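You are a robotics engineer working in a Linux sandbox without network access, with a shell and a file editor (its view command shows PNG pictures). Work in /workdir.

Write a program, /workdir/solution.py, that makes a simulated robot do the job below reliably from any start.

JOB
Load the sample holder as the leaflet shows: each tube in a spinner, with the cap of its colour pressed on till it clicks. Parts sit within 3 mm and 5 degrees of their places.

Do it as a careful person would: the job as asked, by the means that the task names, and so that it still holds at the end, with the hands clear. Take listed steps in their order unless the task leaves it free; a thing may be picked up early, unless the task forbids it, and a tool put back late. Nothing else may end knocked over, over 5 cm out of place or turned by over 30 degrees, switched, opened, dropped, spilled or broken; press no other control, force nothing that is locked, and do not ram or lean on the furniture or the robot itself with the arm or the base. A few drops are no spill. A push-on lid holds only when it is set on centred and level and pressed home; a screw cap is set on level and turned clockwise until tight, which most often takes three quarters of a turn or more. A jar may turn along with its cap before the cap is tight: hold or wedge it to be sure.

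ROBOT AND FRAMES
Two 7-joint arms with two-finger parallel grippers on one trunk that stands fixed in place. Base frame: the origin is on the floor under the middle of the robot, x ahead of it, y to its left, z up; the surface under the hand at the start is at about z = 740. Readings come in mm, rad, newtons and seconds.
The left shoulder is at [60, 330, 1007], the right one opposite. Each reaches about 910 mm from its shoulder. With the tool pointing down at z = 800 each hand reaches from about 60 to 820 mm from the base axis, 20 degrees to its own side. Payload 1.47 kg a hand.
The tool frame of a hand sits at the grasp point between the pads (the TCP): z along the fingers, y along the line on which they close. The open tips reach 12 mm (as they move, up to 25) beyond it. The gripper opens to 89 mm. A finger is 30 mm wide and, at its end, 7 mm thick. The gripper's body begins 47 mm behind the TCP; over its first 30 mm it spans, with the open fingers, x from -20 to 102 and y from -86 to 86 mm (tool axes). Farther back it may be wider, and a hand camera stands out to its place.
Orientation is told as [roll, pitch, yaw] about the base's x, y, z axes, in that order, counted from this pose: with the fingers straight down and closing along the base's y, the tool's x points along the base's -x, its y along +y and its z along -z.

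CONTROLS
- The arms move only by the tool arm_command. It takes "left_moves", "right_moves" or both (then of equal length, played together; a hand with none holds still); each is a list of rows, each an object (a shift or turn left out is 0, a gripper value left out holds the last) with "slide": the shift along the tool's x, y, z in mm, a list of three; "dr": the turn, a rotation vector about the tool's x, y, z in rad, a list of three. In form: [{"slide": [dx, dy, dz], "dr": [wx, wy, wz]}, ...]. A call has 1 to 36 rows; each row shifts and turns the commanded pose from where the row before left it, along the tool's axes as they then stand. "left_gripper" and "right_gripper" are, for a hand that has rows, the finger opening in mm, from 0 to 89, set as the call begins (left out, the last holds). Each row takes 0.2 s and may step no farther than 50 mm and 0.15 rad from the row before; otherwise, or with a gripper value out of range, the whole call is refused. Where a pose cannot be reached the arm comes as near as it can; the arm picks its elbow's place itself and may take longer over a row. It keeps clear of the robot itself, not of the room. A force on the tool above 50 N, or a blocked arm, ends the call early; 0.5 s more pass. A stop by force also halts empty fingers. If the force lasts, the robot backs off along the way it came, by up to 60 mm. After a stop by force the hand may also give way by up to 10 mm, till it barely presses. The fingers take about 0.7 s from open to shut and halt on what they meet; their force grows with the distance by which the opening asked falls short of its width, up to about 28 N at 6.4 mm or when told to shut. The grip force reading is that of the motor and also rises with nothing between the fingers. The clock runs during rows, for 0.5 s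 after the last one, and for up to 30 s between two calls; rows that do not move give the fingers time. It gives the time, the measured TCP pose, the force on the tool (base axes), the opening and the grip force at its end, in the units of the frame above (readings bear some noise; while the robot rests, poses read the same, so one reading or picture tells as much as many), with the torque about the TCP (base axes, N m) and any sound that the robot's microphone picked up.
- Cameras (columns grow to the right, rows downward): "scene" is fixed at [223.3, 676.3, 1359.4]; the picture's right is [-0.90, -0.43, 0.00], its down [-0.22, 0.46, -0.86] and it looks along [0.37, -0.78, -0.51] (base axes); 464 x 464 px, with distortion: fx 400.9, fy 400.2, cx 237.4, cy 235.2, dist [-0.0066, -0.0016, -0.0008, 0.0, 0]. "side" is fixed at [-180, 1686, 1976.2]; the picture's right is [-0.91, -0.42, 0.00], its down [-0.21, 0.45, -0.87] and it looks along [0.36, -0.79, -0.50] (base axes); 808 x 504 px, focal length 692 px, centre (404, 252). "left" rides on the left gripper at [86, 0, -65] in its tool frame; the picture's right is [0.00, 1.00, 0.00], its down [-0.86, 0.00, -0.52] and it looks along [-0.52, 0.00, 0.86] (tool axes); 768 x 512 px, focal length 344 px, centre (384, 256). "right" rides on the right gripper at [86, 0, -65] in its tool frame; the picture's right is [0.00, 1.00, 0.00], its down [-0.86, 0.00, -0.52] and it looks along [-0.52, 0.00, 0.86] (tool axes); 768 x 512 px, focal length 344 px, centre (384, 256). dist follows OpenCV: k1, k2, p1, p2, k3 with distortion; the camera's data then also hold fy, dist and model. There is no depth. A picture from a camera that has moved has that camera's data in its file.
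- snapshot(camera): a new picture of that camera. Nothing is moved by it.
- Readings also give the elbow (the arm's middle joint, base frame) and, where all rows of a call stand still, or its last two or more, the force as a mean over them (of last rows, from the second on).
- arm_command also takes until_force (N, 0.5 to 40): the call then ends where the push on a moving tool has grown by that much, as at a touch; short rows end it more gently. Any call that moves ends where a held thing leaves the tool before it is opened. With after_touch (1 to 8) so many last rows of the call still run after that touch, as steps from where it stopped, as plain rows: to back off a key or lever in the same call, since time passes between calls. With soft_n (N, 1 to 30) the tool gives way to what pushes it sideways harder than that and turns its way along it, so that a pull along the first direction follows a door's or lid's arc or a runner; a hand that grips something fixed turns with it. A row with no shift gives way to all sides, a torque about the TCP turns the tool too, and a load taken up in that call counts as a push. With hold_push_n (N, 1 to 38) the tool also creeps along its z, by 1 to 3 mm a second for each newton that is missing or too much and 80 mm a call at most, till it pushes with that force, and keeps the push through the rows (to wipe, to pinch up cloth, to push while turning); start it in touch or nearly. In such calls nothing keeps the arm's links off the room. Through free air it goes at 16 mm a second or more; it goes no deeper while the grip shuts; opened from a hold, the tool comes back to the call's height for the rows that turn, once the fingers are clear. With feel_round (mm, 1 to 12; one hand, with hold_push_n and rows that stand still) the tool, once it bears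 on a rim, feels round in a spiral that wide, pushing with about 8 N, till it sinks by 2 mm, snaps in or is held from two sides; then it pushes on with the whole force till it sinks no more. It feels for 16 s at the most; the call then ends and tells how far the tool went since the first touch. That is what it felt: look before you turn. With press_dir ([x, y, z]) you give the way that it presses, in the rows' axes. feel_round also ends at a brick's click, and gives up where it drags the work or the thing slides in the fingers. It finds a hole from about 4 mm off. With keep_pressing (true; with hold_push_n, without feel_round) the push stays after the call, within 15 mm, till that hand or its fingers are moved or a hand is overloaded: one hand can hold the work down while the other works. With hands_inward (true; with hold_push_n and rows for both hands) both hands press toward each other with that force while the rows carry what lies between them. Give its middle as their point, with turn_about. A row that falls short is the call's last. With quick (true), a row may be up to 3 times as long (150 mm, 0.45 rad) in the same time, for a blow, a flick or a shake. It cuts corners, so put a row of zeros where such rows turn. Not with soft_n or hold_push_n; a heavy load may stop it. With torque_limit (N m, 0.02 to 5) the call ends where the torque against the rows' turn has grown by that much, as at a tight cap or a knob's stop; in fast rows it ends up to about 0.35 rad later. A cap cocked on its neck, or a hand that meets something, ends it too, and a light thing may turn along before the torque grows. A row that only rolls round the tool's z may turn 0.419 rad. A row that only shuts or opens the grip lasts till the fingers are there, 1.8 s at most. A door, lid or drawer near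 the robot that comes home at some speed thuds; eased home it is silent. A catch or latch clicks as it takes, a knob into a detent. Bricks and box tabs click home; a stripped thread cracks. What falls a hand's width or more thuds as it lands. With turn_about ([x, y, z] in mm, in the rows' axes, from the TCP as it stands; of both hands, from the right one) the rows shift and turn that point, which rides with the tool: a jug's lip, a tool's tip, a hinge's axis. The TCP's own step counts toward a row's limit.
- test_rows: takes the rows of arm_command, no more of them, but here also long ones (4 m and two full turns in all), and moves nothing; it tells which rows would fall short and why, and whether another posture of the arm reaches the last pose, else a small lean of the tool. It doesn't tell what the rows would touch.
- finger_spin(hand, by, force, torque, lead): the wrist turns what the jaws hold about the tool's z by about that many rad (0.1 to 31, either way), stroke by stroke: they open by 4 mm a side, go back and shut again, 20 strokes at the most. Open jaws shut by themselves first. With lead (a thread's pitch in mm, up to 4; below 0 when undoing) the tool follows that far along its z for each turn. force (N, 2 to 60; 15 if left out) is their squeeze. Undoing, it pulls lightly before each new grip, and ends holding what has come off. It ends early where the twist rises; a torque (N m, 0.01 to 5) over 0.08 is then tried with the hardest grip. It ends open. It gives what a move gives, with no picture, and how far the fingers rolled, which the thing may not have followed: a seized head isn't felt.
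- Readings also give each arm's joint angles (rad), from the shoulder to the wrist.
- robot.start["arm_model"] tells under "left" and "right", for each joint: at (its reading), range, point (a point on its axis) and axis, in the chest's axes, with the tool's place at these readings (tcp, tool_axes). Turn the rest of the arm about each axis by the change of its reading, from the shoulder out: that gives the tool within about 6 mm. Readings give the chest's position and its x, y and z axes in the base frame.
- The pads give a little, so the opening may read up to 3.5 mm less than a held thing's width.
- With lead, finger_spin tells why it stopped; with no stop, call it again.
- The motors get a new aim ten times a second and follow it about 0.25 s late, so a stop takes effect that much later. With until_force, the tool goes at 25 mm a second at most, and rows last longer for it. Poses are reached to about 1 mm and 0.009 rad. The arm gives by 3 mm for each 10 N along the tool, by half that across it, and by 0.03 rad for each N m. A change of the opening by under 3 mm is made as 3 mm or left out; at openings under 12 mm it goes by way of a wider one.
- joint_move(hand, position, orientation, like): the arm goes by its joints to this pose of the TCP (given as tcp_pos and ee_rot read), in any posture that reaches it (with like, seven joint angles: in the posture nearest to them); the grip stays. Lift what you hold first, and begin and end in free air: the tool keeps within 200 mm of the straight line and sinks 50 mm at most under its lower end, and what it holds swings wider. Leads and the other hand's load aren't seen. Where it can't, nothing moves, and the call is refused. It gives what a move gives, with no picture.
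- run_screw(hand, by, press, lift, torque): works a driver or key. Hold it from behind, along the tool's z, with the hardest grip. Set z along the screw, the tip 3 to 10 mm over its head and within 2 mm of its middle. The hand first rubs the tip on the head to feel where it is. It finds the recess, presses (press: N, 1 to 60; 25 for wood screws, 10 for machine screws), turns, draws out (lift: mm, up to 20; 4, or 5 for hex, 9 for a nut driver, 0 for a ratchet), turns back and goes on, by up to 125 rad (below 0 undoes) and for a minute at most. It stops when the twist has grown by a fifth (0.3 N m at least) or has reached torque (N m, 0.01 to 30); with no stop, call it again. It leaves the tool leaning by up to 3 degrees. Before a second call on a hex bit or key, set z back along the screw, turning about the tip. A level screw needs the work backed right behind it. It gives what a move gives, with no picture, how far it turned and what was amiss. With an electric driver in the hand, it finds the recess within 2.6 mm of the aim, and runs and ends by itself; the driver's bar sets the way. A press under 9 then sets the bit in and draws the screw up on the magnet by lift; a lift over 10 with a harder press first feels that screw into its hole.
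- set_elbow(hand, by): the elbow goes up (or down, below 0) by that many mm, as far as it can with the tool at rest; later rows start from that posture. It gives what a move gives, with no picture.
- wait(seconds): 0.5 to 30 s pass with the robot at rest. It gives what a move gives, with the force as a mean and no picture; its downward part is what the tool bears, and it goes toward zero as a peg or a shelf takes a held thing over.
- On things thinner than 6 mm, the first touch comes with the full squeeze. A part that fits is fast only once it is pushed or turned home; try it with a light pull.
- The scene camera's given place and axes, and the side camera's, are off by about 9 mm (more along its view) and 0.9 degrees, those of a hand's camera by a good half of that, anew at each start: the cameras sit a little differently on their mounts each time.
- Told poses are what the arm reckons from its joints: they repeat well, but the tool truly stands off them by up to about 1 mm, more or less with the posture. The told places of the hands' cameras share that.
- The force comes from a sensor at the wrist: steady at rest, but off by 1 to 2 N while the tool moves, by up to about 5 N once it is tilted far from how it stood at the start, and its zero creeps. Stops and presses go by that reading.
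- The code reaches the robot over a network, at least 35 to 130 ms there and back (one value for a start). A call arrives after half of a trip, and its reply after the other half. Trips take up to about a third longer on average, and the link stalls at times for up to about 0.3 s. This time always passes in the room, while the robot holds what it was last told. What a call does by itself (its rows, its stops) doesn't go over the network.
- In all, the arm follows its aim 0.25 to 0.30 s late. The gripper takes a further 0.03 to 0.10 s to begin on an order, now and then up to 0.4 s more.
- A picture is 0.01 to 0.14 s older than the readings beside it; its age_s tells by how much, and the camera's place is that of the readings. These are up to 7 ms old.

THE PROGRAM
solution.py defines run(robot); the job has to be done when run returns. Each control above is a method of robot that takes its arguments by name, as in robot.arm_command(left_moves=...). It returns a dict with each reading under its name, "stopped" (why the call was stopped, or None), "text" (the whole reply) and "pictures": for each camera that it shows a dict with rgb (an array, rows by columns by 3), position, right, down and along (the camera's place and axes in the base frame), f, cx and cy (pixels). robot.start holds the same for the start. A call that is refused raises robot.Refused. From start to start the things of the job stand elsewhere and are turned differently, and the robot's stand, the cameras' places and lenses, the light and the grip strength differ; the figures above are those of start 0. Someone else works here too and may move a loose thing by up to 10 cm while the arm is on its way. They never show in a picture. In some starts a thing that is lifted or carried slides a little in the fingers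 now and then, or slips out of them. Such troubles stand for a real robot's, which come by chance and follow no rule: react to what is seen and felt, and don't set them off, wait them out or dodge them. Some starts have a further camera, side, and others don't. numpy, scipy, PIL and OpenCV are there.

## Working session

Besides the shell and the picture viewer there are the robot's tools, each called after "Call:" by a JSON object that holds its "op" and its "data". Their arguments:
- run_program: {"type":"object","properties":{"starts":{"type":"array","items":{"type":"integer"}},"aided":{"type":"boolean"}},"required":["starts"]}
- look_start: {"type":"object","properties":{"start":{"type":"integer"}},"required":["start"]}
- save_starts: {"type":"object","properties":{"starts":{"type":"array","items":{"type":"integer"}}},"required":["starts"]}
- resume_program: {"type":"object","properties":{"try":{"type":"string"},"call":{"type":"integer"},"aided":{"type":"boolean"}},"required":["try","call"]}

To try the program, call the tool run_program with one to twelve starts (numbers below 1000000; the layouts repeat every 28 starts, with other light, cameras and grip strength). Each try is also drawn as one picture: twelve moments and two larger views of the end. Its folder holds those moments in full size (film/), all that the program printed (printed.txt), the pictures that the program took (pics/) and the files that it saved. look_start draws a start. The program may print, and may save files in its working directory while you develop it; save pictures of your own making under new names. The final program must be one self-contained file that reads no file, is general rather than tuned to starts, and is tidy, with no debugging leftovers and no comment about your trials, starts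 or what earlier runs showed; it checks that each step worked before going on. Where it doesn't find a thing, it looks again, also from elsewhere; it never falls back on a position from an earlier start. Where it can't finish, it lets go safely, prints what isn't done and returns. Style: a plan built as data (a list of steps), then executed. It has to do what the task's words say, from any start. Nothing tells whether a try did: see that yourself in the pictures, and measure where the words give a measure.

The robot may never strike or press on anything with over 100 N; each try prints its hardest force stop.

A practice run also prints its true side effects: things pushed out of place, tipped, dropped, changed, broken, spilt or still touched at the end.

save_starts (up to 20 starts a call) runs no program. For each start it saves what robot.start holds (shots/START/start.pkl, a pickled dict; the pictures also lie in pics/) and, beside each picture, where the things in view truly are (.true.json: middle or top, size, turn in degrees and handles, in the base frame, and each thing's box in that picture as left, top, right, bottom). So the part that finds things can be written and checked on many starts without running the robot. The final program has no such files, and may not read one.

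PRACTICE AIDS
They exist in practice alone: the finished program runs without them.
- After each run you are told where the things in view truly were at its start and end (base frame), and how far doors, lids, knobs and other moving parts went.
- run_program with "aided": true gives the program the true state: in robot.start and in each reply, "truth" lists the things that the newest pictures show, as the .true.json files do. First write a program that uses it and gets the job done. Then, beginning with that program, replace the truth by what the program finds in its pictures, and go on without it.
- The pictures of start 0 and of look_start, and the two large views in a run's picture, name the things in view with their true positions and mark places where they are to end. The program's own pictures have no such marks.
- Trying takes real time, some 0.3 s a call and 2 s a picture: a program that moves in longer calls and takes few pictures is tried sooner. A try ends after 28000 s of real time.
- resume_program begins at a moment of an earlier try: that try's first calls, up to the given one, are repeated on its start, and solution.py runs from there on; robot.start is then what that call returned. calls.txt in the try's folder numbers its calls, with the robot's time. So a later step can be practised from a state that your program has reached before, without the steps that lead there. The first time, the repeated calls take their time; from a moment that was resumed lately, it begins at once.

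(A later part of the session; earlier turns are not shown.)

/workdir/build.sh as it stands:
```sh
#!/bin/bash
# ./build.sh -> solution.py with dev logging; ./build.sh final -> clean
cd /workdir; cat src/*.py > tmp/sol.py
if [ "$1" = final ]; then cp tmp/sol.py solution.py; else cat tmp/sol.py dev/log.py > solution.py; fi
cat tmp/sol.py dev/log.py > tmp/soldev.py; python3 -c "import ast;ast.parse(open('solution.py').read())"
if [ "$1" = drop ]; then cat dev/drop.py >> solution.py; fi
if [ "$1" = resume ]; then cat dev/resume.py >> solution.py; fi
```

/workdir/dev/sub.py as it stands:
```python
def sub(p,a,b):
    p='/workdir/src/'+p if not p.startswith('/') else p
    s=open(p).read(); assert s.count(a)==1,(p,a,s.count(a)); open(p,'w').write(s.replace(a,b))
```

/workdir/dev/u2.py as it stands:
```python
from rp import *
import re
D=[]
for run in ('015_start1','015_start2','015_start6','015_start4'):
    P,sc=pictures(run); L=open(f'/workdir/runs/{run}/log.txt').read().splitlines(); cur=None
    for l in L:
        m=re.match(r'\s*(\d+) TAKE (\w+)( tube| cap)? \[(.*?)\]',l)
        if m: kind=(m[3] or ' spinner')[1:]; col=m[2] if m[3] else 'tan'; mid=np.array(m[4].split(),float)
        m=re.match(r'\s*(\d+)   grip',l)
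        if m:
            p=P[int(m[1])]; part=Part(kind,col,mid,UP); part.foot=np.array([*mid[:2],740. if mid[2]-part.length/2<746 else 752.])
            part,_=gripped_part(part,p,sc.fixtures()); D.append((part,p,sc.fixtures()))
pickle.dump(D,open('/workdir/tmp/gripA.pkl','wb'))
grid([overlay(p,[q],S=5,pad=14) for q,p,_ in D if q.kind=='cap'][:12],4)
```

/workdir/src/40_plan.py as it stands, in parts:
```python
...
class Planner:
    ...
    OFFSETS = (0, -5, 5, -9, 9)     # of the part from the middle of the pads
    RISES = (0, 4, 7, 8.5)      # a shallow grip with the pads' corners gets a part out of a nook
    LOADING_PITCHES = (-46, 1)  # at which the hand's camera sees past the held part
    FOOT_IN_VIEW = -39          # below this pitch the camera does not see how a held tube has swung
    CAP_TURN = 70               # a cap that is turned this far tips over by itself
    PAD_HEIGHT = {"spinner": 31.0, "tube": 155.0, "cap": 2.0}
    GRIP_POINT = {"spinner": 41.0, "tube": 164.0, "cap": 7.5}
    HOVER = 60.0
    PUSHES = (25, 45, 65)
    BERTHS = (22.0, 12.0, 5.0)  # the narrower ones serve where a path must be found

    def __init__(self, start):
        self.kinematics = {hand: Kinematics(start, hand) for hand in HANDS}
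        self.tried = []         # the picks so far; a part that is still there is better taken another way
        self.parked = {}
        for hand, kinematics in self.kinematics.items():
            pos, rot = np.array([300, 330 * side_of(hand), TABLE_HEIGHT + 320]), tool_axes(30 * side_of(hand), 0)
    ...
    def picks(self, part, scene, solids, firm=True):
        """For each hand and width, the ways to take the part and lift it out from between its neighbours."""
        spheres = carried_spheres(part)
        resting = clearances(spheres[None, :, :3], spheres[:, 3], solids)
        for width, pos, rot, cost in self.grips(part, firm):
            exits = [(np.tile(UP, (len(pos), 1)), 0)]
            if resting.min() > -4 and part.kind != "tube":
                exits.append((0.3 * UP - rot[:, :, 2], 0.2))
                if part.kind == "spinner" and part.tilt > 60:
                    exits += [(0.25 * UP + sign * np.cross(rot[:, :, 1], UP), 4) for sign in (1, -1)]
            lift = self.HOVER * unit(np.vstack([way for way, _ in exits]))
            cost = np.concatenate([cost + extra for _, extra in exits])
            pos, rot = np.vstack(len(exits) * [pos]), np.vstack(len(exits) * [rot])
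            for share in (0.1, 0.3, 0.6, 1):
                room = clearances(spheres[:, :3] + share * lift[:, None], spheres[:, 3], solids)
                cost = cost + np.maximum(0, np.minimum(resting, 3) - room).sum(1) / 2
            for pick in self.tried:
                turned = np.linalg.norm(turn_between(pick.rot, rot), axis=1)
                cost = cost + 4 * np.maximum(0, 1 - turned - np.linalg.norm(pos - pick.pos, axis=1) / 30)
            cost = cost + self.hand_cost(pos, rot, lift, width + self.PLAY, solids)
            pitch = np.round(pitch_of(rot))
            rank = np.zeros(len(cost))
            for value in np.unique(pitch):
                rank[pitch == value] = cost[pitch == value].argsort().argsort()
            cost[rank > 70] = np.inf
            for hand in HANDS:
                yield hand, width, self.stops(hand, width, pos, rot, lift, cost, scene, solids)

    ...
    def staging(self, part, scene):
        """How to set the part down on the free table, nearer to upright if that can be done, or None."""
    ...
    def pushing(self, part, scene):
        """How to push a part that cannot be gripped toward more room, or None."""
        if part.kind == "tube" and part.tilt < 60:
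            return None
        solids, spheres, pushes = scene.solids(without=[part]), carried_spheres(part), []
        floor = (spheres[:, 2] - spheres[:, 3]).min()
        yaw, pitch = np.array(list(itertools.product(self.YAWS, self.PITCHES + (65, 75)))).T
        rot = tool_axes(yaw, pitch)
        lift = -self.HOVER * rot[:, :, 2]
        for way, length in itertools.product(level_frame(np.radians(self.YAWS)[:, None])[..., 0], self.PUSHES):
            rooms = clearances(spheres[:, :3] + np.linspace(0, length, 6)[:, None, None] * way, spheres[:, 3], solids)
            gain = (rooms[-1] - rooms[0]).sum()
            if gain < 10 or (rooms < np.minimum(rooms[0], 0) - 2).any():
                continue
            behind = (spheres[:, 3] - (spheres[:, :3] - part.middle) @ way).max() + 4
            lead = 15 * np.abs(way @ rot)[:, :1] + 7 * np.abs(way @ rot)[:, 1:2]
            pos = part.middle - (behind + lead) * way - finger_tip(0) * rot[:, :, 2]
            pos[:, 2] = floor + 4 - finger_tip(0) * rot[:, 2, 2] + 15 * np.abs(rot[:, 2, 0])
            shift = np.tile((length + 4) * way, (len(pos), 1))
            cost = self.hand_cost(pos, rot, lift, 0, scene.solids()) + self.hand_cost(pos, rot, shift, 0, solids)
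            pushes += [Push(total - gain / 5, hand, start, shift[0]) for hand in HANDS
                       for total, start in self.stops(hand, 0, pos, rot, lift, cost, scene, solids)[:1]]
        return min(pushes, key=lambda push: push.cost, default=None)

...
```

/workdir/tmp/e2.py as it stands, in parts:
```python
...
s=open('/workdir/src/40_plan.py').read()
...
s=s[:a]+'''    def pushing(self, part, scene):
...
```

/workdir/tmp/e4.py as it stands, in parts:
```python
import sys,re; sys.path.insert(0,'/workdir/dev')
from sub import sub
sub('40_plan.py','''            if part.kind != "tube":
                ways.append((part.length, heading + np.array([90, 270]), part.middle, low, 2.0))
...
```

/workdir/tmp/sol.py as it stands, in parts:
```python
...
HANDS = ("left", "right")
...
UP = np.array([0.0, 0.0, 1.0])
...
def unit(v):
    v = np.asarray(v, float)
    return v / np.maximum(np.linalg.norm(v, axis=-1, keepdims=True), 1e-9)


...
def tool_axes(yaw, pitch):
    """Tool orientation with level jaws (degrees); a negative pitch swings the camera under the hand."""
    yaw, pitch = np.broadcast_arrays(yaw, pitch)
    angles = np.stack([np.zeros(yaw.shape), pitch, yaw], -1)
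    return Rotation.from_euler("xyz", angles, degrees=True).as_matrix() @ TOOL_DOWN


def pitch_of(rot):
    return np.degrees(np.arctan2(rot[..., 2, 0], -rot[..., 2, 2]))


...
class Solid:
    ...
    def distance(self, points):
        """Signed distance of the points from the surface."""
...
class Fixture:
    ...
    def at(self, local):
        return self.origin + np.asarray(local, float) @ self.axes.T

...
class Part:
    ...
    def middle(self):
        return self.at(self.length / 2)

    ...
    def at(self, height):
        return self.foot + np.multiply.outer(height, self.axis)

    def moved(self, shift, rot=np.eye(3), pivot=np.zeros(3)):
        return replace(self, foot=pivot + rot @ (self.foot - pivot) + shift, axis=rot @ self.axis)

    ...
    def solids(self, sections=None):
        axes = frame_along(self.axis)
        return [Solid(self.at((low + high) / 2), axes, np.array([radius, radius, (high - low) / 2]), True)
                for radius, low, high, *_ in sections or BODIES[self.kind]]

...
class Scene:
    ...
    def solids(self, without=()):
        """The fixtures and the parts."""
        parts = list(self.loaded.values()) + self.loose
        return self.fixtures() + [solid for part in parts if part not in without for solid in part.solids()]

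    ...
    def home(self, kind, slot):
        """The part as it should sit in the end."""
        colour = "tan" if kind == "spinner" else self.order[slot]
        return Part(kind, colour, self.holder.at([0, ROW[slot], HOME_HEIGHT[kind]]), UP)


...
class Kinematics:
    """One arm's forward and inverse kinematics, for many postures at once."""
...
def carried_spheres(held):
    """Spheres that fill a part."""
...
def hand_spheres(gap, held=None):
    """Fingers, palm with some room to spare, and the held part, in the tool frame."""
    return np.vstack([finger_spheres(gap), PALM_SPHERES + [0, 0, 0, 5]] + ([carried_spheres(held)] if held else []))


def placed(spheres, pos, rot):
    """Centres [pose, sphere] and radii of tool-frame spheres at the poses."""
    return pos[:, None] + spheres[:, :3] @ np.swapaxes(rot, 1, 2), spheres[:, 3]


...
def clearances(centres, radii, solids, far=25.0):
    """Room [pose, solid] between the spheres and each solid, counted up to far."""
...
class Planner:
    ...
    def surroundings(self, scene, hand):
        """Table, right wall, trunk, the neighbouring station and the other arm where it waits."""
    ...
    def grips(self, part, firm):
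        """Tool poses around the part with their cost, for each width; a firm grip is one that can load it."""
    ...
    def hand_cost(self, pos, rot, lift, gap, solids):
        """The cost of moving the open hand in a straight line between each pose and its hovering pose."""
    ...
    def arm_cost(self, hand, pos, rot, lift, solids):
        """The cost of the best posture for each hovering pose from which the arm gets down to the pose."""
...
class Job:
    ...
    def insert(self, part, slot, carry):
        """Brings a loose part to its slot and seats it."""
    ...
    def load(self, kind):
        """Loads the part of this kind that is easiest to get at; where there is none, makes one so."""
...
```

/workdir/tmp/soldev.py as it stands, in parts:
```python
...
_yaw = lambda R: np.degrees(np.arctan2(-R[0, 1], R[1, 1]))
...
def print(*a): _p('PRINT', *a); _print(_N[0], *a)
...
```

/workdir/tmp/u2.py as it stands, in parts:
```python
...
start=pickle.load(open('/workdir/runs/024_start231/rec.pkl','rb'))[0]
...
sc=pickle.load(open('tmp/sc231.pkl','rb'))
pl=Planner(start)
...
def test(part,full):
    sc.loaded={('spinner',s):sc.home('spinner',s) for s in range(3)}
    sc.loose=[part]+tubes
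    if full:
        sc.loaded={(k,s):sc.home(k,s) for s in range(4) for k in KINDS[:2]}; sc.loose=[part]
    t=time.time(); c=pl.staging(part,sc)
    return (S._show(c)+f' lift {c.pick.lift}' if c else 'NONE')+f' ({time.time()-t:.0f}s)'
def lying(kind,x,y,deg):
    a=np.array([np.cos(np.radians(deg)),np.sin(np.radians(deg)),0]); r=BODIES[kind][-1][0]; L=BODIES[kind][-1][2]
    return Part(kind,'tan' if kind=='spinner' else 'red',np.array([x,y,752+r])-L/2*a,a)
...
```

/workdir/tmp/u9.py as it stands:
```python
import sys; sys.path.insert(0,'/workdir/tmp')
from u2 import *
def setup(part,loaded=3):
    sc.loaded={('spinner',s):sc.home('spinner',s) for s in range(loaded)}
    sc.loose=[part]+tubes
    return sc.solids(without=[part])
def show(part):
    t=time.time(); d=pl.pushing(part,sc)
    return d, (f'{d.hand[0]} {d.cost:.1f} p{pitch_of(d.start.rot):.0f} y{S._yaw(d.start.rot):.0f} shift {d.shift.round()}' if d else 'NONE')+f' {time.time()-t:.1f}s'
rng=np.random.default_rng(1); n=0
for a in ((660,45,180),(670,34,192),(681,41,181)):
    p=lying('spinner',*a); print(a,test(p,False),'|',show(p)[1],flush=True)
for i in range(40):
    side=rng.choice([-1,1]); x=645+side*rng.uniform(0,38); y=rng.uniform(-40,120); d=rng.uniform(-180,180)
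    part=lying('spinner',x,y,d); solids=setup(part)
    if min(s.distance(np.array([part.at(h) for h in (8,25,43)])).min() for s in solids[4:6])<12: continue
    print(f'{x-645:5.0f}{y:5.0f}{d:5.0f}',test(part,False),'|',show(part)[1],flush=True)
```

```bash
cd /workdir && cat > tmp/u10.py <<'EOF'
import sys; sys.path.insert(0,'/workdir/tmp')
from u2 import *
print(sc.leaflet.origin, sc.holder.origin)
part=lying('spinner',681,41,181); test(part,False); solids=sc.solids(without=[part])
for hand,width,picks in pl.picks(part,sc,solids,False):
    for c,p in picks[:6]: print(hand,width,round(c,1),p.pos.round(),round(S._yaw(p.rot)),round(pitch_of(p.rot)),p.lift.round())
for width,pos,rot,cost in pl.grips(part,False):
    for l in ([0,0,60],[58,0,15],[29,0,7],[15,0,15]):
        c=pl.hand_cost(pos,rot,np.tile(np.array(l,float),(len(pos),1)),width+8,solids); i=c.argmin(); print(width,l,c[i].round(1),pos[i].round(),round(S._yaw(rot[i])),round(pitch_of(rot[i])))
EOF
python3 tmp/u10.py
```

```text
[ 766. -126.  740.] [644.13  39.52 740.  ]
left 25.0 15.1 [689.  41. 785.] -179 0 [ 0.  0. 60.]
left 25.0 15.2 [689.  41. 781.] -179 0 [ 0.  0. 60.]
left 25.0 15.3 [689.  41. 788.] -179 0 [ 0.  0. 60.]
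left 25.0 15.3 [689.  41. 785.] -179 0 [ 0.  0. 60.]
left 25.0 15.4 [689.  41. 781.] -179 0 [ 0.  0. 60.]
left 25.0 15.5 [689.  41. 788.] -179 0 [ 0.  0. 60.]
25.0 [0, 0, 60] inf [674.  41. 785.] -179 -45
25.0 [58, 0, 15] 1.4 [680.  41. 789.] 1 25
25.0 [29, 0, 7] 0.7 [681.  41. 789.] 1 35
25.0 [15, 0, 15] 0.3 [681.  41. 785.] 1 35
25.0 [0, 0, 60] 0.0 [693.  41. 788.] -179 0
25.0 [58, 0, 15] 0.0 [692.  41. 784.] 1 15
25.0 [29, 0, 7] 0.0 [696.  41. 784.] 1 15
25.0 [15, 0, 15] 0.0 [693.  41. 788.] -179 0
25.0 [0, 0, 60] inf [659.  41. 785.] -179 -45
25.0 [58, 0, 15] inf [659.  41. 785.] -179 -45
25.0 [29, 0, 7] inf [659.  41. 785.] -179 -45
25.0 [15, 0, 15] inf [659.  41. 785.] -179 -45
55 [0, 0, 60] inf [681.  46. 782.] -89 -45
55 [58, 0, 15] inf [681.  46. 782.] -89 -45
55 [29, 0, 7] inf [681.  46. 782.] -89 -45
55 [15, 0, 15] inf [681.  46. 782.] -89 -45
```

```bash
cd /workdir && python3 - <<'EOF'
import sys; sys.path.insert(0,'/workdir/dev')
from sub import sub
sub('40_plan.py','''                    exits += [(0.25 * UP + sign * np.cross(rot[:, :, 1], UP), 4) for sign in (1, -1)]
''','''                    exits += [(UP + ahead * np.cross(rot[:, :, 1], UP), 3) for ahead in (-3, -0.8, 0.8, 3)]
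''')
EOF
./build.sh; python3 tmp/u10.py | head -8;  timeout 500 python3 tmp/u9.py | cut -c1-140
```

```text
[ 766. -126.  740.] [644.13  39.52 740.  ]
left 25.0 15.1 [689.  41. 785.] -179 0 [ 0.  0. 60.]
left 25.0 15.2 [689.  41. 781.] -179 0 [ 0.  0. 60.]
left 25.0 15.3 [689.  41. 788.] -179 0 [ 0.  0. 60.]
left 25.0 15.3 [689.  41. 785.] -179 0 [ 0.  0. 60.]
left 25.0 15.4 [689.  41. 781.] -179 0 [ 0.  0. 60.]
left 25.0 15.5 [689.  41. 788.] -179 0 [ 0.  0. 60.]
25.0 [0, 0, 60] inf [674.  41. 785.] -179 -45
(660, 45, 180) NONE (1s) | l 0.8 p65 y-165 shift [28. -8.  0.] 2.8s
(670, 34, 192) NONE (1s) | r 10.2 p65 y165 shift [28.  8.  0.] 2.4s
(681, 41, 181) l 21.6 w25 y-179 p0 -> y-74 p0 lift [ 0.  0. 60.] (1s) | NONE 1.3s
  -36  -17  162 r 2.5 w25 y-18 p-35 -> y-18 p55 lift [-25.95   8.68  53.4 ] (2s) | r 0.5 p65 y150 shift [-49. -49.   0.] 1.2s
   12   28  118 NONE (1s) | r -0.6 p65 y165 shift [ 25. -14.   0.] 4.1s
  -20   13  104 l 16.7 w55 y-166 p55 -> y29 p55 lift [-55.27 -13.61  18.97] (1s) | NONE 1.7s
  -17  -19  -35 NONE (0s) | NONE 0.5s
   -8    2   90 NONE (1s) | l 13.3 p65 y-165 shift [ 47. -13.   0.] 2.6s
  -18  117  166 r 9.8 w25 y-14 p-35 -> y-14 p55 lift [-55.28  13.58  18.97] (1s) | r 10.3 p55 y-180 shift [ 60. -34.   0.] 3.3s
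  -28   47  -80 l 13.9 w55 y-170 p55 -> y-155 p55 lift [-40.46  -6.9   43.77] (1s) | l 25.4 p65 y-150 shift [-34.  60.   0.] 1.7s
   37   43 -138 NONE (1s) | NONE 1.3s
  -24   84   41 NONE (1s) | r -0.6 p65 y165 shift [67. 18.  0.] 3.0s
    2   45  -15 NONE (1s) | r 4.0 p55 y-180 shift [ 42. -24.   0.] 2.5s
    2   63  127 NONE (1s) | NONE 2.6s
  -10   94    3 r 33.4 w25 y-177 p55 -> y123 p55 lift [-56.82  -3.39  18.97] (1s) | r -0.8 p65 y165 shift [49.  0.  0.] 2.3s
   19   80 -127 NONE (1s) | r 11.6 p65 y165 shift [28.  8.  0.] 2.8s
   26   86 -111 NONE (1s) | NONE 3.2s
   30   -9 -151 NONE (1s) | NONE 0.7s
  -33  100  -10 r 15.3 w25 y170 p45 -> y110 p45 lift [-56.04   9.99  18.97] (1s) | r 2.7 p55 y165 shift [-34. -60.   0.] 1.6s
  -32    5 -103 r 12.4 w55 y-13 p-35 -> y167 p-35 lift [-26.71   5.93  53.4 ] (1s) | r 7.5 p65 y150 shift [-34. -60.   0.] 1.5s
   24   89  167 NONE (1s) | r 3.4 p65 y-180 shift [ 25. -14.   0.] 2.3s
   18  103  -28 l 51.9 w25 y152 p0 -> y107 p0 lift [ 0.  0. 60.] (1s) | r 9.3 p65 y-180 shift [29.  0.  0.] 1.9s
  -22  -36   62 NONE (0s) | l -1.3 p65 y-165 shift [60. 34.  0.] 2.7s
  -31  102   58 NONE (1s) | l -0.7 p45 y-165 shift [-34.  60.   0.] 3.9s
    9   83 -104 NONE (1s) | r 0.1 p65 y165 shift [28.  8.  0.] 4.1s
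    2   92 -121 NONE (1s) | r -0.6 p65 y165 shift [28.  8.  0.] 3.8s
   14   11   69 NONE (1s) | NONE 2.5s
  -16  -23   48 NONE (1s) | l -1.5 p65 y-165 shift [47. 13.  0.] 2.3s
   28   65  -25 l 28.9 w25 y155 p0 -> y110 p0 lift [ 0.  0. 60.] (1s) | NONE 2.7s
  -33   61  112 l 15.1 w55 y22 p-35 -> y-158 p-35 lift [-52.89 -21.05  18.97] (1s) | l 6.9 p65 y-150 shift [-34.  60.   0.] 1.7s
  -21   -9  179 r 5.1 w25 y-1 p-45 -> y-16 p45 lift [-34.47   0.84  49.11] (2s) | l 4.0 p65 y-165 shift [-49.  49.   0.] 0.6s
   -9    1 -154 l 9.7 w25 y-154 p55 -> y146 p-35 lift [-51.01 -25.26  18.97] (1s) | NONE 1.3s
   29   72 -134 NONE (1s) | NONE 2.7s
  -14   27   59 NONE (1s) | r -0.7 p65 y165 shift [47. 13.  0.] 3.8s
   22   94   82 NONE (1s) | r 12.6 p65 y-180 shift [ 25. -14.   0.] 3.2s
  -14   32  -48 NONE (1s) | r 0.2 p65 y165 shift [ 47. -13.   0.] 2.7s
   -8    5  -67 NONE (0s) | l 7.2 p65 y-165 shift [ 47. -13.   0.] 2.6s
  -12   52  170 r 6.8 w25 y-10 p-45 -> y-10 p45 lift [-56.02  10.07  18.97] (1s) | r 9.2 p65 y165 shift [-34. -60.   0.] 1.6s
   30   81   35 l 19.8 w25 y-145 p0 -> y110 p0 lift [30.73 21.45 46.85] (2s) | NONE 3.2s
   35   70    0 l 16.3 w25 y-180 p0 -> y105 p0 lift [37.48  0.08 46.85] (1s) | NONE 3.0s
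```

```bash
cd /workdir && cat > tmp/u10.py <<'EOF'
import sys; sys.path.insert(0,'/workdir/tmp')
from u2 import *
print(sc.leaflet.axes[:,0])
part=lying('spinner',681,41,181); test(part,False); solids=sc.solids(without=[part]); sph=carried_spheres(part)
rest=clearances(sph[None,:,:3],sph[:,3],solids); print(rest.round())
pos=np.array([[689,41,785.]]); rot=tool_axes([-179],0)
for l in ([0,0,60],[37,0,47],[57,0,19]):
    l=np.array([l],float)
    print(l,[clearances(sph[:,:3]+s*l[:,None],sph[:,3],solids)[0,[0,3]].round() for s in (.1,.3,.6,1)],pl.hand_cost(pos,rot,l,33,solids),[pl.arm_cost(h,pos,rot,l,solids+pl.surroundings(sc,h))[0] for h in HANDS], clearances(*placed(hand_spheres(33),pos+l,rot),solids).round())
EOF
python3 tmp/u10.py
```

```text
[1.   0.04 0.  ]
[[-0. 25. 25. 25. 25. 25. 25. 25. 25. 25. 25. 25. 25. 25. 25. 25. 25. 25. 25. 25. 25. 21. 25. 22. 25. 25. 25. 25. 25.]]
[[ 0.  0. 60.]] [array([ 6., 22.]), array([18., 10.]), array([25., -8.]), array([25., -1.])] [0.78] [array([0.48]), array([inf])] [[25. 25. 25. 11. 25. 25. 25. 25. 25. 25. 25. 25. 25. 25. 25. 25. 25. 25. 25. 25. 25. 23. 17. 24. 19. 25. 25. 25. 25.]]
[[37.  0. 47.]] [array([ 5., 23.]), array([14., 15.]), array([25., 10.]), array([25., 21.])] [0.65] [array([inf]), array([inf])] [[25. 25. 25. 25. 25. 25. 25. 25. 25. 25. 25. 25. 25. 25. 25. 25. 25. 25. 23. 25. 25. 25. 25. 25. 25. 25. 25. 25. 25.]]
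[[57.  0. 19.]] [array([ 2., 25.]), array([ 6., 25.]), array([15., 25.]), array([25., 25.])] [inf] [array([inf]), array([inf])] [[ 25.  25.  25.  25.  25.  25.  25.  25.  25.  25.  25.  25.  25.  25.  25.  25.  25.  25. -10.  25.  25.  25.  25.  25.  25.  25.  25.  25.  25.]]
```

```bash
cd /workdir && python3 - <<'EOF'
import sys; sys.path.insert(0,'/workdir/dev')
from sub import sub
sub('40_plan.py','PUSHES = (25, 45, 65)','PUSHES = (20, 30, 45, 65)')
sub('40_plan.py','if gain < 10 or','if gain < 5 or')
EOF
./build.sh; cat > tmp/u11.py <<'EOF'
import sys; sys.path.insert(0,'/workdir/tmp')
from u2 import *
def usable(self, postures, spare=0.1):
        inside = (postures > self.limits[:, 0] + spare) & (postures < self.limits[:, 1] - spare)
        return (inside.all(-1) & (postures[..., 3] > self.LEAST_BEND) & (postures[..., 3] < 2.85)
                & (postures[..., 5] > 0.15) & (np.abs(postures[..., 4]) < LIM))
LIM=float(sys.argv[1]); Kinematics.usable=usable
print(pl.kinematics['left'].limits.T)
def setup(part,loaded=3):
    sc.loaded={('spinner',s):sc.home('spinner',s) for s in range(loaded)}
    sc.loose=[part]+tubes
    return sc.solids(without=[part])
def chain(part):
    out=[]
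    for k in range(4):
        setup(part); c=pl.staging(part,sc)
        if c: return out+[f'GRIP {c.cost:.0f}']
        d=pl.pushing(part,sc)
        if not d: return out+['NONE']
        part=part.moved(d.shift-4*unit(d.shift)); out.append(f'p{pitch_of(d.start.rot):.0f} c{d.cost:.0f} ->{part.middle[0]-645:.0f},{part.middle[1]:.0f}')
        if abs(part.at(32)[0]-644)>41: part=part.moved(-12*UP+8*unit(d.shift*[1,0,0]))
    return out
rng=np.random.default_rng(1); n=0
for a in ((660,45,180),(670,34,192),(681,41,181)):
    print(a,chain(lying('spinner',*a)),flush=True)
for i in range(40):
    side=rng.choice([-1,1]); x=645+side*rng.uniform(0,38); y=rng.uniform(-40,120); d=rng.uniform(-180,180)
    part=lying('spinner',x,y,d); solids=setup(part)
    if min(s.distance(np.array([part.at(h) for h in (8,25,43)])).min() for s in solids[4:6])<12: continue
    print(f'{x-645:5.0f}{y:5.0f}{d:5.0f}',chain(part),flush=True)
EOF
(timeout 560 python3 tmp/u11.py 1.9 > tmp/a.txt &  timeout 560 python3 tmp/u11.py 2.4 > tmp/b.txt; wait); cat tmp/b.txt; echo; for f in a b; do grep -c GRIP tmp/$f.txt; grep -c NONE tmp/$f.txt; done
```

```text
[[-3.05 -2.02 -3.05 -0.05 -3.05 -1.66 -3.05]
 [ 3.05  2.06  3.05  3.16  3.05  3.11  3.05]]
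(660, 45, 180) ['p65 c0 ->35,45', 'GRIP 22']
(670, 34, 192) ['p65 c1 ->44,29', 'GRIP 19']
(681, 41, 181) ['GRIP 22']
  -36  -17  162 ['GRIP 3']
   12   28  118 ['p65 c-1 ->29,18', 'p65 c13 ->43,4', 'NONE']
  -20   13  104 ['GRIP 17']
  -17  -19  -35 ['NONE']
   -8    2   90 ['GRIP 22']
  -18  117  166 ['GRIP 10']
  -28   47  -80 ['GRIP 14']
   37   43 -138 ['p65 c8 ->56,48', 'GRIP 24']
  -24   84   41 ['p65 c-1 ->39,101', 'GRIP 14']
    2   45  -15 ['p65 c-1 ->45,33', 'GRIP 11']
    2   63  127 ['NONE']
  -10   94    3 ['GRIP 33']
   19   80 -127 ['p65 c4 ->39,75', 'p0 c43 ->39,55', 'NONE']
   26   86 -111 ['p65 c10 ->45,91', 'GRIP 16']
   30   -9 -151 ['NONE']
  -33  100  -10 ['GRIP 15']
  -32    5 -103 ['GRIP 12']
   24   89  167 ['p65 c-0 ->44,89', 'GRIP 19']
   18  103  -28 ['GRIP 52']
  -22  -36   62 ['p65 c-2 ->34,-4', 'NONE']
  -31  102   58 ['p35 c-1 ->-26,82', 'p65 c-0 ->37,99', 'GRIP 23']
    9   83 -104 ['p65 c0 ->38,91', 'GRIP 15']
    2   92 -121 ['p65 c-1 ->31,100', 'p65 c9 ->51,105', 'GRIP 16']
   14   11   69 ['p65 c2 ->28,25', 'NONE']
  -16  -23   48 ['p65 c-2 ->27,-11', 'NONE']
   28   65  -25 ['GRIP 29']
  -33   61  112 ['GRIP 15']
  -21   -9  179 ['GRIP 3']
   -9    1 -154 ['GRIP 10']
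   29   72 -134 ['NONE']
  -14   27   59 ['p65 c-1 ->42,60', 'NONE']
   22   94   82 ['p65 c1 ->42,100', 'GRIP 22']
  -14   32  -48 ['p65 c-0 ->31,32', 'p65 c4 ->48,22', 'NONE']
   -8    5  -67 ['p65 c1 ->31,-17', 'p65 c8 ->51,-22', 'p45 c2 ->64,-3', 'GRIP 19']
  -12   52  170 ['GRIP 7']
   30   81   35 ['GRIP 20']
   35   70    0 ['GRIP 16']

24
16
29
11
```

```bash
cd /workdir && ./build.sh resume && grep -n "PUSHES =" solution.py
```

```text
1058:    PUSHES = (20, 30, 45, 65)
```

Call:
{"op": "resume_program", "data": {"try": "024_start231", "call": 196, "aided": true}}

```text
start 231: the program ran to its end; ended at 837 s after 284 calls; force stops 0; side effects: none; picture: runs/029_start231/film.png
truly, at the start (base frame, mm): spinner middle [493.0, 132.0, 767.0], turned 54.0 degrees; spinner middle [705.0, 45.0, 767.0], turned 169.0 degrees; spinner middle [563.0, 6.0, 767.0], turned 44.0 degrees; spinner middle [669.0, -299.0, 767.0], turned -89.0 degrees; red sample tube middle [765.0, 263.0, 841.0], turned -85.0 degrees; yellow sample tube middle [661.0, 254.0, 841.0], turned -85.0 degrees; blue sample tube middle [816.0, 268.0, 841.0], turned -85.0 degrees; green sample tube middle [713.0, 259.0, 841.0], turned -85.0 degrees; red cap middle [500.0, 85.0, 747.0], turned -39.0 degrees; yellow cap middle [516.0, -188.0, 759.0], turned -37.0 degrees; blue cap middle [574.0, 53.0, 747.0], turned -71.0 degrees; green cap middle [490.0, -150.0, 759.0], turned 0.0 degrees; thumb nut middle [540.0, 570.0, 767.0], turned -90.0 degrees; thumb nut middle [540.0, 510.0, 767.0], turned -90.0 degrees; thumb nut middle [605.0, 570.0, 767.0], turned -90.0 degrees; spinner board middle [536.0, -195.0, 757.0], turned -97.0 degrees
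truly, at the end (base frame, mm): spinner middle [645.0, 118.0, 816.0], turned 100.0 degrees; spinner middle [645.0, -38.0, 816.0], turned -103.0 degrees; spinner middle [645.0, 66.0, 816.0], turned 114.0 degrees; spinner middle [645.0, 14.0, 816.0], turned -149.0 degrees; red sample tube middle [765.0, 263.0, 841.0], turned -85.0 degrees; yellow sample tube middle [661.0, 254.0, 841.0], turned -85.0 degrees; blue sample tube middle [816.0, 268.0, 841.0], turned -85.0 degrees; green sample tube middle [713.0, 259.0, 841.0], turned -85.0 degrees; red cap middle [500.0, 85.0, 747.0], turned -39.0 degrees; yellow cap middle [446.0, -29.0, 747.0], turned -22.0 degrees; blue cap middle [574.0, 53.0, 747.0], turned -71.0 degrees; green cap middle [401.0, 60.0, 747.0], turned 15.0 degrees; leaflet middle [860.0, -118.0, 873.0], turned -88.0 degrees; spinner board middle [536.0, -195.0, 757.0], turned -97.0 degrees; tube holder middle [739.0, 261.0, 766.0], turned -85.0 degrees
149 load spinner 4 of 4: something is in the way of setting the spinner down
154 free the hands: something is in the way of setting the spinner down
Traceback (most recent call last):
  File "solution.py", line 1959, in run
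    try: _run(_Rec(robot))
         ~~~~^^^^^^^^^^^^^
  File "solution.py", line 1897, in run
    execute(plan, job)
    ~~~~~~~^^^^^^^^^^^
  File "solution.py", line 1888, in execute
    step.action()
    ~~~~~~~~~~~^^
  File "solution.py", line 1992, in _load2
    if kind != 'spinner': raise RuntimeError('enough')
                          ^^^^^^^^^^^^^^^^^^^^^^^^^^^^
RuntimeError: enough

calls 284 cpu 103
```

```bash
cd /workdir && cut -c1-200 runs/029_start231/log.txt | head -60 | grep -v "^  File\|^    "
```

```text
  67 SURVEY loaded s0:0.6 s1:0.8 s2:0.7 loose ['rt764,263', 'yt661,254', 'bt816,267', 'gt712,258', 'ts661,45t93', 'rc499,85', 'yc445,-29', 'bc573,53', 'gc401,60']
  67 PUSH left 1.5 [599.  50. 778.] y-165 p65 [23. -6.  0.]
  73   feel 60 4.0N False pos [599.8  50.1 778.4] F [-1.   1.2  0.3] gap 0.0
  74   feel 24 4.0N False pos [623.5  44.2 778.1] F [-0.9  1.2  0.2] gap 0.0
 132 SURVEY loaded s0:0.7 s1:0.7 s2:0.5 loose ['rt764,262', 'yt661,254', 'bt816,267', 'gt712,258', 'ts677,41t89', 'rc499,85', 'yc445,-29', 'bc573,53', 'gc401,60']
 132 STAGE to [430. 165. 753.] t89
 132 TAKE spinner [677.  41. 764.] t89 l 23.3 w25 y-180 p0 -> y75 p0
 139   settle [-0.2  -0.02  0.15] m0.83 err [ 0.3 -0.2  0.5] tt 90
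 141   feel 60 4.0N False pos [689.4  40.4 785. ] F [-0.2  0.1  0.1] gap 32.4
 144   grip [ 0.69 -0.46  0.04] t88.9 m0.67 err [1.  0.3 0.6] tt 90
 149   feel 45 4.0N True foot z -8.3 F [-0.3  0.4  0.6] gap 16.3
 149 PRINT load spinner 4 of 4: something is in the way of setting the spinner down
 154   feel 64 4.0N True foot z 53.1 F [-0.3  0.1  0.6] gap 16.3
 154 PRINT free the hands: something is in the way of setting the spinner down
 156   feel 100 4.0N True foot z 52.7 F [-0.3 -0.2  0.8] gap 16.3
 214 SURVEY loaded s0:0.6 s1:0.6 s2:0.6 loose ['rt764,262', 'yt661,254', 'bt816,267', 'gt712,258', 'ts717,17t90', 'rc499,85', 'yc445,-29', 'bc573,53', 'gc401,60']
 214 STAGE to [430. 165. 753.] t90
 214 TAKE spinner [717.  17. 753.] t90 l 16.6 w25 y168 p15 -> y-102 p15
 221   settle [0.42 0.19 0.12] m0.84 err [-0.4 -0.2 -0.3] tt 90
 223   feel 60 4.0N False pos [742.3  11.8 781.2] F [-1.  -0.2  1.2] gap 33.6
 226   grip [ 0.5  -0.06  0.08] t90.0 m0.74 err [ 0.1 -0.3  0.8] tt 90
 231   feel 44 4.0N False foot z -22.3 F [-0.1  0.1  0.4] gap 24.0
 232   feel 15 4.0N True foot z -35.8 F [-0.1  0.3  0.3] gap 24.0
 236   settle [ 0.47 -0.53  0.07] m0.89 err [-0.3 -0.4  0.6] tt 90
 236 STAGE to [535. 225. 768.] t0
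 236 TAKE spinner [431. 165. 753.] t90 l 1.7 w25 y-102 p-35 -> y-87 p55
 242   settle [ 0.5   1.43 -0.  ] m0.95 err [0.2 1.  0.6] tt 90
 244   feel 60 4.0N False pos [435.2 183.9 773. ] F [-0.4 -0.5  0.1] gap 33.1
 247   grip [-0.05  0.87 -0.27] t89.5 m0.82 err [0.2 1.9 0.3] tt 90
 252   feel 46 4.0N False foot z -33.6 F [0.6 0.2 1.4] gap 24.0
 253   feel 15 4.0N False foot z -47.4 F [-0.3  0.3  3.8] gap 24.0
 257   settle [0.64 0.17 0.  ] m0.83 err [ 0.6 -0.5  0.5] tt 0
 257 TAKE spinner [536. 224. 768.] t2 l 0.6 w25 y150 p-15 -> y30 p-15
 264   settle [-0.37  0.26  0.04] m0.91 err [ 0.2 -0.3  0.5] tt 0
 266   feel 61 4.0N False pos [537.5 223.4 797.4] F [ 0.2 -0.3  0.6] gap 33.1
 269   grip [ 0.52 -0.38  0.04] t0.2 m0.87 err [ 0.7 -0.7 -0.4] tt 0
 274   held [-0.01 -0.1  -0.11] dt0.0 t0.2 m0.83 err [-0.7 -0.4  0.5] tt 0
 274   aim 3 [ 0.35 -0.09  0.  ]
 277   feel 13 4.0N False foot z 15.3 F [-0.5  0.4  0. ] gap 24.5
 278   feel 10 5.0N False foot z 5.3 F [-0.7  0.4 -0.2] gap 24.5
 279   feel 10 4.0N True foot z -0.0 F [-0.6  0.7  0.5] gap 24.5
 284   seated [ 0.86 -0.53  1.14] t0.7 err [-0.1 -1.   1.6] tt 0
 284 Traceback (most recent call last):
RuntimeError: enough
```

```bash
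cd /workdir; grep -E "SURVEY|PRINT|DROP" runs/026_start13/log.txt | cut -c1-220 | tail -12; echo;  grep -E "SURVEY|PRINT|DROP" runs/026_start5/log.txt | cut -c1-220 | tail -42 | head -14; echo 026_start13 > tmp/resume_name
```

```text
 206 DROP spinner [731. -63. 827.]
 207 PRINT load spinner 1 of 4: the spinner was let fall
 263 SURVEY loaded  loose ['rt645,157', 'yt542,146', 'bt697,163', 'gt594,152', 'ts749,-385', 'ts732,-62', 'ts570,-69t89', 'ts618,-76t90', 'rc600,-376', 'yc737,-113', 'bc487,-397', 'gc744,-336']
 303 DROP spinner [ 749. -386.  843.]
 304 PRINT load spinner 2 of 4: the spinner was let fall
 359 SURVEY loaded s0:0.9 loose ['rt645,157', 'yt542,146', 'bt697,163', 'gt593,152', 'ts570,-68t90', 'ts745,-347t90', 'ts618,-76t91', 'rc599,-376', 'yc737,-113', 'bc487,-397', 'gc728,-334']
 378 PRINT load spinner 2 of 4: the spinner is not seen as it was set down
 433 SURVEY loaded s0:1.0 loose ['rt645,157', 'yt542,146', 'bt697,163', 'gt594,152', 'ts468,-68t90', 'ts745,-347t90', 'ts618,-76t91', 'rc600,-376', 'yc737,-113', 'bc487,-397', 'gc728,-334']
 551 PRINT load spinner 4 of 4: no spinner that the hands can reach is in view
 607 SURVEY loaded s0:0.9 s1:1.0 s2:1.0 loose ['rt645,157', 'yt542,146', 'bt697,163', 'gt593,152', 'ts618,-76t91', 'rc599,-376', 'yc737,-113', 'bc487,-397', 'gc728,-334']
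 607 PRINT load spinner 4 of 4: no spinner that the hands can reach is in view
 661 SURVEY loaded s0:1.0 s1:1.1 s2:1.1 loose ['rt645,157', 'yt542,146', 'bt697,163', 'gt593,152', 'ts618,-76t90', 'rc599,-376', 'yc737,-113', 'bc487,-397', 'gc728,-334']

  67 PRINT load spinner 1 of 4: the spinner was let fall
 122 SURVEY loaded  loose ['rt774,256', 'yt672,238', 'bt825,266', 'gt723,247', 'ts733,158', 'ts473,-127', 'ts433,-94t90', 'ts579,164', 'rc750,-107', 'yc732,-215', 'bc566,-27', 'gc552,-180']
 134 DROP spinner [ 475. -126.  829.]
 135 PRINT load spinner 1 of 4: the spinner was let fall
 190 SURVEY loaded  loose ['rt774,256', 'yt672,238', 'bt825,265', 'gt723,247', 'ts433,-94t90', 'ts483,-82t90', 'ts733,158', 'ts579,164', 'rc750,-107', 'yc732,-215', 'bc566,-27', 'gc552,-180']
 202 DROP spinner [582. 163. 827.]
 203 PRINT load spinner 1 of 4: the spinner was let fall
 258 SURVEY loaded  loose ['rt774,256', 'yt672,238', 'bt825,266', 'gt723,247', 'ts433,-95t90', 'ts483,-82t90', 'ts613,226t89', 'ts733,158', 'rc750,-107', 'yc732,-215', 'bc566,-27', 'gc552,-180']
 271 DROP spinner [731. 157. 827.]
 272 PRINT load spinner 1 of 4: the spinner was let fall
 328 SURVEY loaded  loose ['rt774,256', 'yt672,238', 'bt825,266', 'gt723,247', 'ts483,-82t90', 'ts433,-95t90', 'ts613,226t90', 'ts746,183t75', 'rc750,-107', 'yc732,-215', 'bc566,-27', 'gc552,-180']
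 501 PRINT load spinner 4 of 4: the fingers shut to 31 mm, not on the spinner
 503 PRINT find the holder, the leaflet and the parts: there is no clear path for the left arm
 503 PRINT find the holder, the leaflet and the parts: there is no clear path for the left arm
```

```bash
cd /workdir && ls tmp/scene*.pkl | head -3; cat dev/mkscene.py; cat > tmp/u12.py <<'EOF'
import sys,glob; sys.path.insert(0,'/workdir/dev')
from rp import *
for f in sorted(glob.glob('tmp/scene*.pkl')):
    try: d=pickle.load(open(f,'rb'))
    except Exception as e: print(f,e); continue
    sc=[x for x in (d if isinstance(d,(tuple,list)) else [d]) if hasattr(x,'holder')][0]
    print(f,sc.holder.origin.round(),sc.wall)
EOF
python3 tmp/u12.py
```

```text
tmp/scene0.pkl
tmp/scene1.pkl
tmp/scene10.pkl
"tmp/scene{layout}.pkl from the first survey of runs"
from rp import *
import sol
for name in sys.argv[1:]:
    P,sc=pictures(name); read_parts(sc,list(P.values())[:16]); n=int(name.split('start')[1])%28
    F=lambda f: f and sol.Fixture(f.origin,f.axes)
    out=sol.Scene(sc.table,F(sc.holder),F(sc.leaflet),F(sc.board),F(sc.rack),sc.wall,sc.order,[sol.Part(p.kind,p.colour,p.foot,p.axis) for p in sc.loose])
    pickle.dump(out,open(f'/workdir/tmp/scene{n}.pkl','wb')); print(n,len(out.loose),sc.wall,sc.holder.origin,sc.leaflet.origin)
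tmp/scene0.pkl [646.  40. 740.] -488.0
tmp/scene1.pkl [694.  -9. 740.] -532.0
tmp/scene10.pkl [646.  39. 740.] -486.0
tmp/scene11.pkl [645.  40. 740.] -488.0
tmp/scene12.pkl [644.  -9. 740.] -536.0
tmp/scene13.pkl [645. -59. 740.] -588.0
tmp/scene14.pkl [645. -60. 740.] -582.0
tmp/scene15.pkl [695.  39. 740.] -490.0
tmp/scene16.pkl [644.  40. 740.] -486.0
tmp/scene17.pkl [644. -58. 740.] -584.0
tmp/scene18.pkl [695.  -9. 740.] -536.0
tmp/scene19.pkl [646.  41. 740.] -486.0
tmp/scene2.pkl [644.  40. 740.] -486.0
tmp/scene20.pkl [694. -60. 740.] -586.0
tmp/scene21.pkl [645. -61. 740.] -588.0
tmp/scene22.pkl [694. -10. 740.] -536.0
tmp/scene23.pkl [645. -60. 740.] -588.0
tmp/scene24.pkl [645. -59. 740.] -586.0
tmp/scene25.pkl [645.  40. 740.] -486.0
tmp/scene26.pkl [645.  40. 740.] -488.0
tmp/scene27.pkl [646.  40. 740.] -486.0
tmp/scene3.pkl [645.  41. 740.] -484.0
tmp/scene4.pkl [644.  41. 740.] -484.0
tmp/scene5.pkl [645.  40. 740.] -488.0
tmp/scene6.pkl [645.  40. 740.] -484.0
tmp/scene7.pkl [645.  40. 740.] -488.0
tmp/scene8.pkl [644.  40. 740.] -488.0
tmp/scene9.pkl [646. -59. 740.] -584.0
```

Call:
{"op": "resume_program", "data": {"try": "026_start13", "call": 607, "aided": true}}

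```text
start 13: the program ran to its end; ended at 1121 s after 130 calls; force stops 0; side effects: none; picture: runs/030_start13/film.png
truly, at the start (base frame, mm): spinner middle [593.0, -49.0, 767.0], turned 68.0 degrees; spinner middle [591.0, -101.0, 767.0], turned 26.0 degrees; spinner middle [748.0, -386.0, 767.0], turned -72.0 degrees; spinner middle [732.0, -63.0, 767.0], turned 136.0 degrees; red sample tube middle [645.0, 157.0, 841.0], turned -84.0 degrees; yellow sample tube middle [542.0, 146.0, 841.0], turned -84.0 degrees; blue sample tube middle [697.0, 163.0, 841.0], turned -84.0 degrees; green sample tube middle [594.0, 152.0, 841.0], turned -84.0 degrees; red cap middle [599.0, -377.0, 747.0], turned 165.0 degrees; yellow cap middle [737.0, -114.0, 747.0], turned 149.0 degrees; blue cap middle [487.0, -398.0, 747.0], turned -116.0 degrees; green cap middle [743.0, -337.0, 747.0], turned -43.0 degrees; tube holder middle [620.0, 154.0, 766.0], turned -84.0 degrees; spinner board middle [615.0, -280.0, 757.0], turned -90.0 degrees; thumb nut middle [540.0, 410.0, 767.0], turned -90.0 degrees; thumb nut middle [605.0, 410.0, 767.0], turned -90.0 degrees
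truly, at the end (base frame, mm): spinner middle [645.0, -33.0, 816.0], turned 79.0 degrees; spinner middle [645.0, -138.0, 816.0], turned -47.0 degrees; spinner middle [645.0, -86.0, 816.0], turned -166.0 degrees; spinner middle [645.0, 19.0, 816.0], turned 152.0 degrees; red sample tube middle [645.0, 157.0, 841.0], turned -84.0 degrees; yellow sample tube middle [542.0, 146.0, 841.0], turned -84.0 degrees; blue sample tube middle [697.0, 163.0, 841.0], turned -84.0 degrees; green sample tube middle [594.0, 152.0, 841.0], turned -84.0 degrees; red cap middle [599.0, -377.0, 747.0], turned 165.0 degrees; yellow cap middle [737.0, -114.0, 747.0], turned 149.0 degrees; blue cap middle [487.0, -398.0, 747.0], turned -116.0 degrees; green cap middle [728.0, -335.0, 747.0], turned -55.0 degrees; spinner board middle [615.0, -280.0, 757.0], turned -90.0 degrees; leaflet middle [879.0, -144.0, 873.0], turned -90.0 degrees; tube holder middle [620.0, 154.0, 766.0], turned -84.0 degrees; thumb nut middle [540.0, 410.0, 767.0], turned -90.0 degrees
Traceback (most recent call last):
  File "solution.py", line 1959, in run
    try: _run(_Rec(robot))
         ~~~~^^^^^^^^^^^^^
  File "solution.py", line 1897, in run
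    execute(plan, job)
    ~~~~~~~^^^^^^^^^^^
  File "solution.py", line 1888, in execute
    step.action()
    ~~~~~~~~~~~^^
  File "solution.py", line 1992, in _load2
    if kind != 'spinner': raise RuntimeError('enough')
                          ^^^^^^^^^^^^^^^^^^^^^^^^^^^^
RuntimeError: enough

calls 130 cpu 34
```

```bash
cd /workdir && cut -c1-200 runs/030_start13/log.txt | head -40 | grep -v "^  File\|^    "
```

```text
  54 SURVEY loaded s0:0.9 s1:1.0 s2:1.0 loose ['rt645,157', 'yt542,146', 'bt697,163', 'gt593,151', 'ts618,-76t90', 'rc600,-376', 'yc738,-113', 'bc487,-397', 'gc728,-334']
  54 STAGE to [430.  75. 753.] t90
  54 TAKE spinner [618. -76. 765.] t90 l 18.7 w25 y-155 p55 -> y-110 p55
  62   settle [-1.15 -0.65 -0.  ] m0.70 err [-1.5 -0.6  0.5] tt 90
  64   feel 60 4.0N False pos [606.7 -81.2 784.1] F [-1.2  0.4 -1.5] gap 32.6
  67   grip [ 0.22  0.07 -0.01] t90.5 m0.52 err [-1.3 -0.5  1.5] tt 90
  70   feel 45 4.0N False foot z -22.0 F [-0.3  0.2 -1.7] gap 24.1
  71   feel 15 4.0N False foot z -35.3 F [-0.8 -0.3  1.1] gap 24.1
  75   settle [0.05 0.68 0.02] m0.82 err [-0.1 -0.7  0.5] tt 90
  75 STAGE to [505.   0. 768.] t0
  75 TAKE spinner [430.  75. 753.] t90 l 2.3 w25 y-110 p-35 -> y-155 p55
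  82   settle [ 0.2   2.07 -0.04] m0.95 err [0.1 1.3 0.5] tt 90
  84   feel 59 4.0N False pos [436.4  96.7 773.7] F [0.3 1.4 0. ] gap 33.3
  87   grip [-0.47  0.49 -0.22] t89.7 m0.86 err [0.6 0.8 0.3] tt 90
  93   feel 43 4.0N False foot z -33.9 F [-1.2  0.3 -1.7] gap 24.1
  94   feel 15 4.0N False foot z -47.7 F [-2.   0.5 -0.4] gap 24.1
  98   settle [2.32 1.86 0.03] m0.80 err [0.3 0.3 0.5] tt 0
  98 TAKE spinner [506.   1. 768.] t1 r 0.3 w25 y-150 p-15 -> y150 p-16
 107   settle [0.19 0.2  0.09] m0.92 err [0.5 0.5 0.6] tt 0
 109   feel 60 4.0N False pos [507.6   2.5 798.6] F [0.8 0.7 0.5] gap 32.6
 112   grip [-0.03  0.54  0.15] t0.0 m0.86 err [ 0.4 -0.  -0.2] tt 0
 117   held [0.06 0.19 0.17] dt0.1 t1.3 m0.82 err [0.4 0.1 0.4] tt 1
 117   aim 3 [-0.53  0.21  0.  ]
 123   feel 13 4.0N False foot z 16.4 F [0.8 0.4 0.4] gap 24.5
 124   feel 11 5.0N False foot z 4.3 F [0.8 0.4 0.2] gap 24.5
 125   feel 9 4.0N True foot z 0.4 F [0.6 0.6 0.8] gap 24.5
 130   seated [ 0.13 -0.25  1.14] t0.8 err [0.6 0.5 1.6] tt 0
 130 Traceback (most recent call last):
```

```bash
cd /workdir && echo 026_start5 > tmp/resume_name; grep -n "" runs/026_start5/log.txt | awk -F: '{print $2 $3}' | awk '$1>=485 && $1<=503' | cut -c1-170 | head -12; sed -n 499,505p runs/026_start5/calls.txt
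```

```text
 485   feel 11 5.0N False foot z 4.9 F [0.3 0.2 0.7] gap 24.5
 486   feel 10 4.0N True foot z -0.1 F [0.2 0.  1.3] gap 24.5
 491   seated [0.23 0.3  0.41] t1.0 
 491 STAGE to [445.  75. 755.] t75
 491 TAKE spinner [746. 183. 755.] t75 l 20.6 w55 y-169 p25 -> y11 p25
 498   settle [ 0.06 -0.72  0.02] m0.87 
 500   feel 60 4.0N False pos [738.6 180.7 776.5] F [-0.1  0.4  0.3] gap 63.2
 501 PRINT load spinner 4 of 4 the fingers shut to 31 mm, not on the spinner
 503 PRINT find the holder, the leaflet and the parts there is no clear path for the left arm
 503 PRINT find the holder, the leaflet and the parts there is no clear path for the left arm
 503 PRINT find the holder, the leaflet and the parts there is no clear path for the left arm
 503 PRINT find the holder, the leaflet and the parts there is no clear path for the left arm
499 790.1 s arm_command
500 793.6 s arm_command
501 795.6 s arm_command
502 798.0 s arm_command
503 799.4 s arm_command
```

Call:
{"op": "resume_program", "data": {"try": "026_start5", "call": 491, "aided": true}}

```text
start 5: the program ran to its end; ended at 988 s after 125 calls; force stops 0; side effects: none; picture: runs/031_start5/film.png
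truly, at the start (base frame, mm): spinner middle [457.0, -30.0, 767.0], turned -132.0 degrees; spinner middle [734.0, 157.0, 767.0], turned 124.0 degrees; spinner middle [580.0, 163.0, 767.0], turned -52.0 degrees; spinner middle [473.0, -128.0, 767.0], turned 132.0 degrees; red sample tube middle [776.0, 255.0, 841.0], turned -80.0 degrees; yellow sample tube middle [673.0, 237.0, 841.0], turned -80.0 degrees; blue sample tube middle [827.0, 265.0, 841.0], turned -80.0 degrees; green sample tube middle [724.0, 246.0, 841.0], turned -80.0 degrees; red cap middle [750.0, -109.0, 747.0], turned -143.0 degrees; yellow cap middle [732.0, -216.0, 747.0], turned -8.0 degrees; blue cap middle [567.0, -28.0, 747.0], turned -166.0 degrees; green cap middle [552.0, -181.0, 759.0], turned 64.0 degrees; spinner board middle [615.0, -180.0, 757.0], turned -90.0 degrees; tube holder middle [750.0, 251.0, 766.0], turned -80.0 degrees; thumb nut middle [540.0, 510.0, 767.0], turned -90.0 degrees; thumb nut middle [605.0, 510.0, 767.0], turned -90.0 degrees
truly, at the end (base frame, mm): spinner middle [645.0, 66.0, 816.0], turned 64.0 degrees; spinner middle [645.0, -38.0, 816.0], turned -6.0 degrees; spinner middle [645.0, 14.0, 816.0], turned 137.0 degrees; spinner middle [645.0, 118.0, 816.0], turned -7.0 degrees; red sample tube middle [776.0, 255.0, 841.0], turned -80.0 degrees; yellow sample tube middle [673.0, 237.0, 841.0], turned -80.0 degrees; blue sample tube middle [827.0, 264.0, 841.0], turned -80.0 degrees; green sample tube middle [724.0, 246.0, 841.0], turned -80.0 degrees; red cap middle [750.0, -109.0, 747.0], turned -143.0 degrees; yellow cap middle [732.0, -216.0, 747.0], turned -8.0 degrees; blue cap middle [567.0, -28.0, 747.0], turned -166.0 degrees; green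 cap middle [552.0, -181.0, 759.0], turned 64.0 degrees; spinner board middle [615.0, -180.0, 757.0], turned -90.0 degrees; leaflet middle [884.0, -50.0, 873.0], turned -90.0 degrees; tube holder middle [750.0, 251.0, 766.0], turned -80.0 degrees; thumb nut middle [540.0, 510.0, 767.0], turned -90.0 degrees
Traceback (most recent call last):
  File "solution.py", line 1959, in run
    try: _run(_Rec(robot))
         ~~~~^^^^^^^^^^^^^
  File "solution.py", line 1897, in run
    execute(plan, job)
    ~~~~~~~^^^^^^^^^^^
  File "solution.py", line 1888, in execute
    step.action()
    ~~~~~~~~~~~^^
  File "solution.py", line 1992, in _load2
    if kind != 'spinner': raise RuntimeError('enough')
                          ^^^^^^^^^^^^^^^^^^^^^^^^^^^^
RuntimeError: enough

calls 125 cpu 38
```

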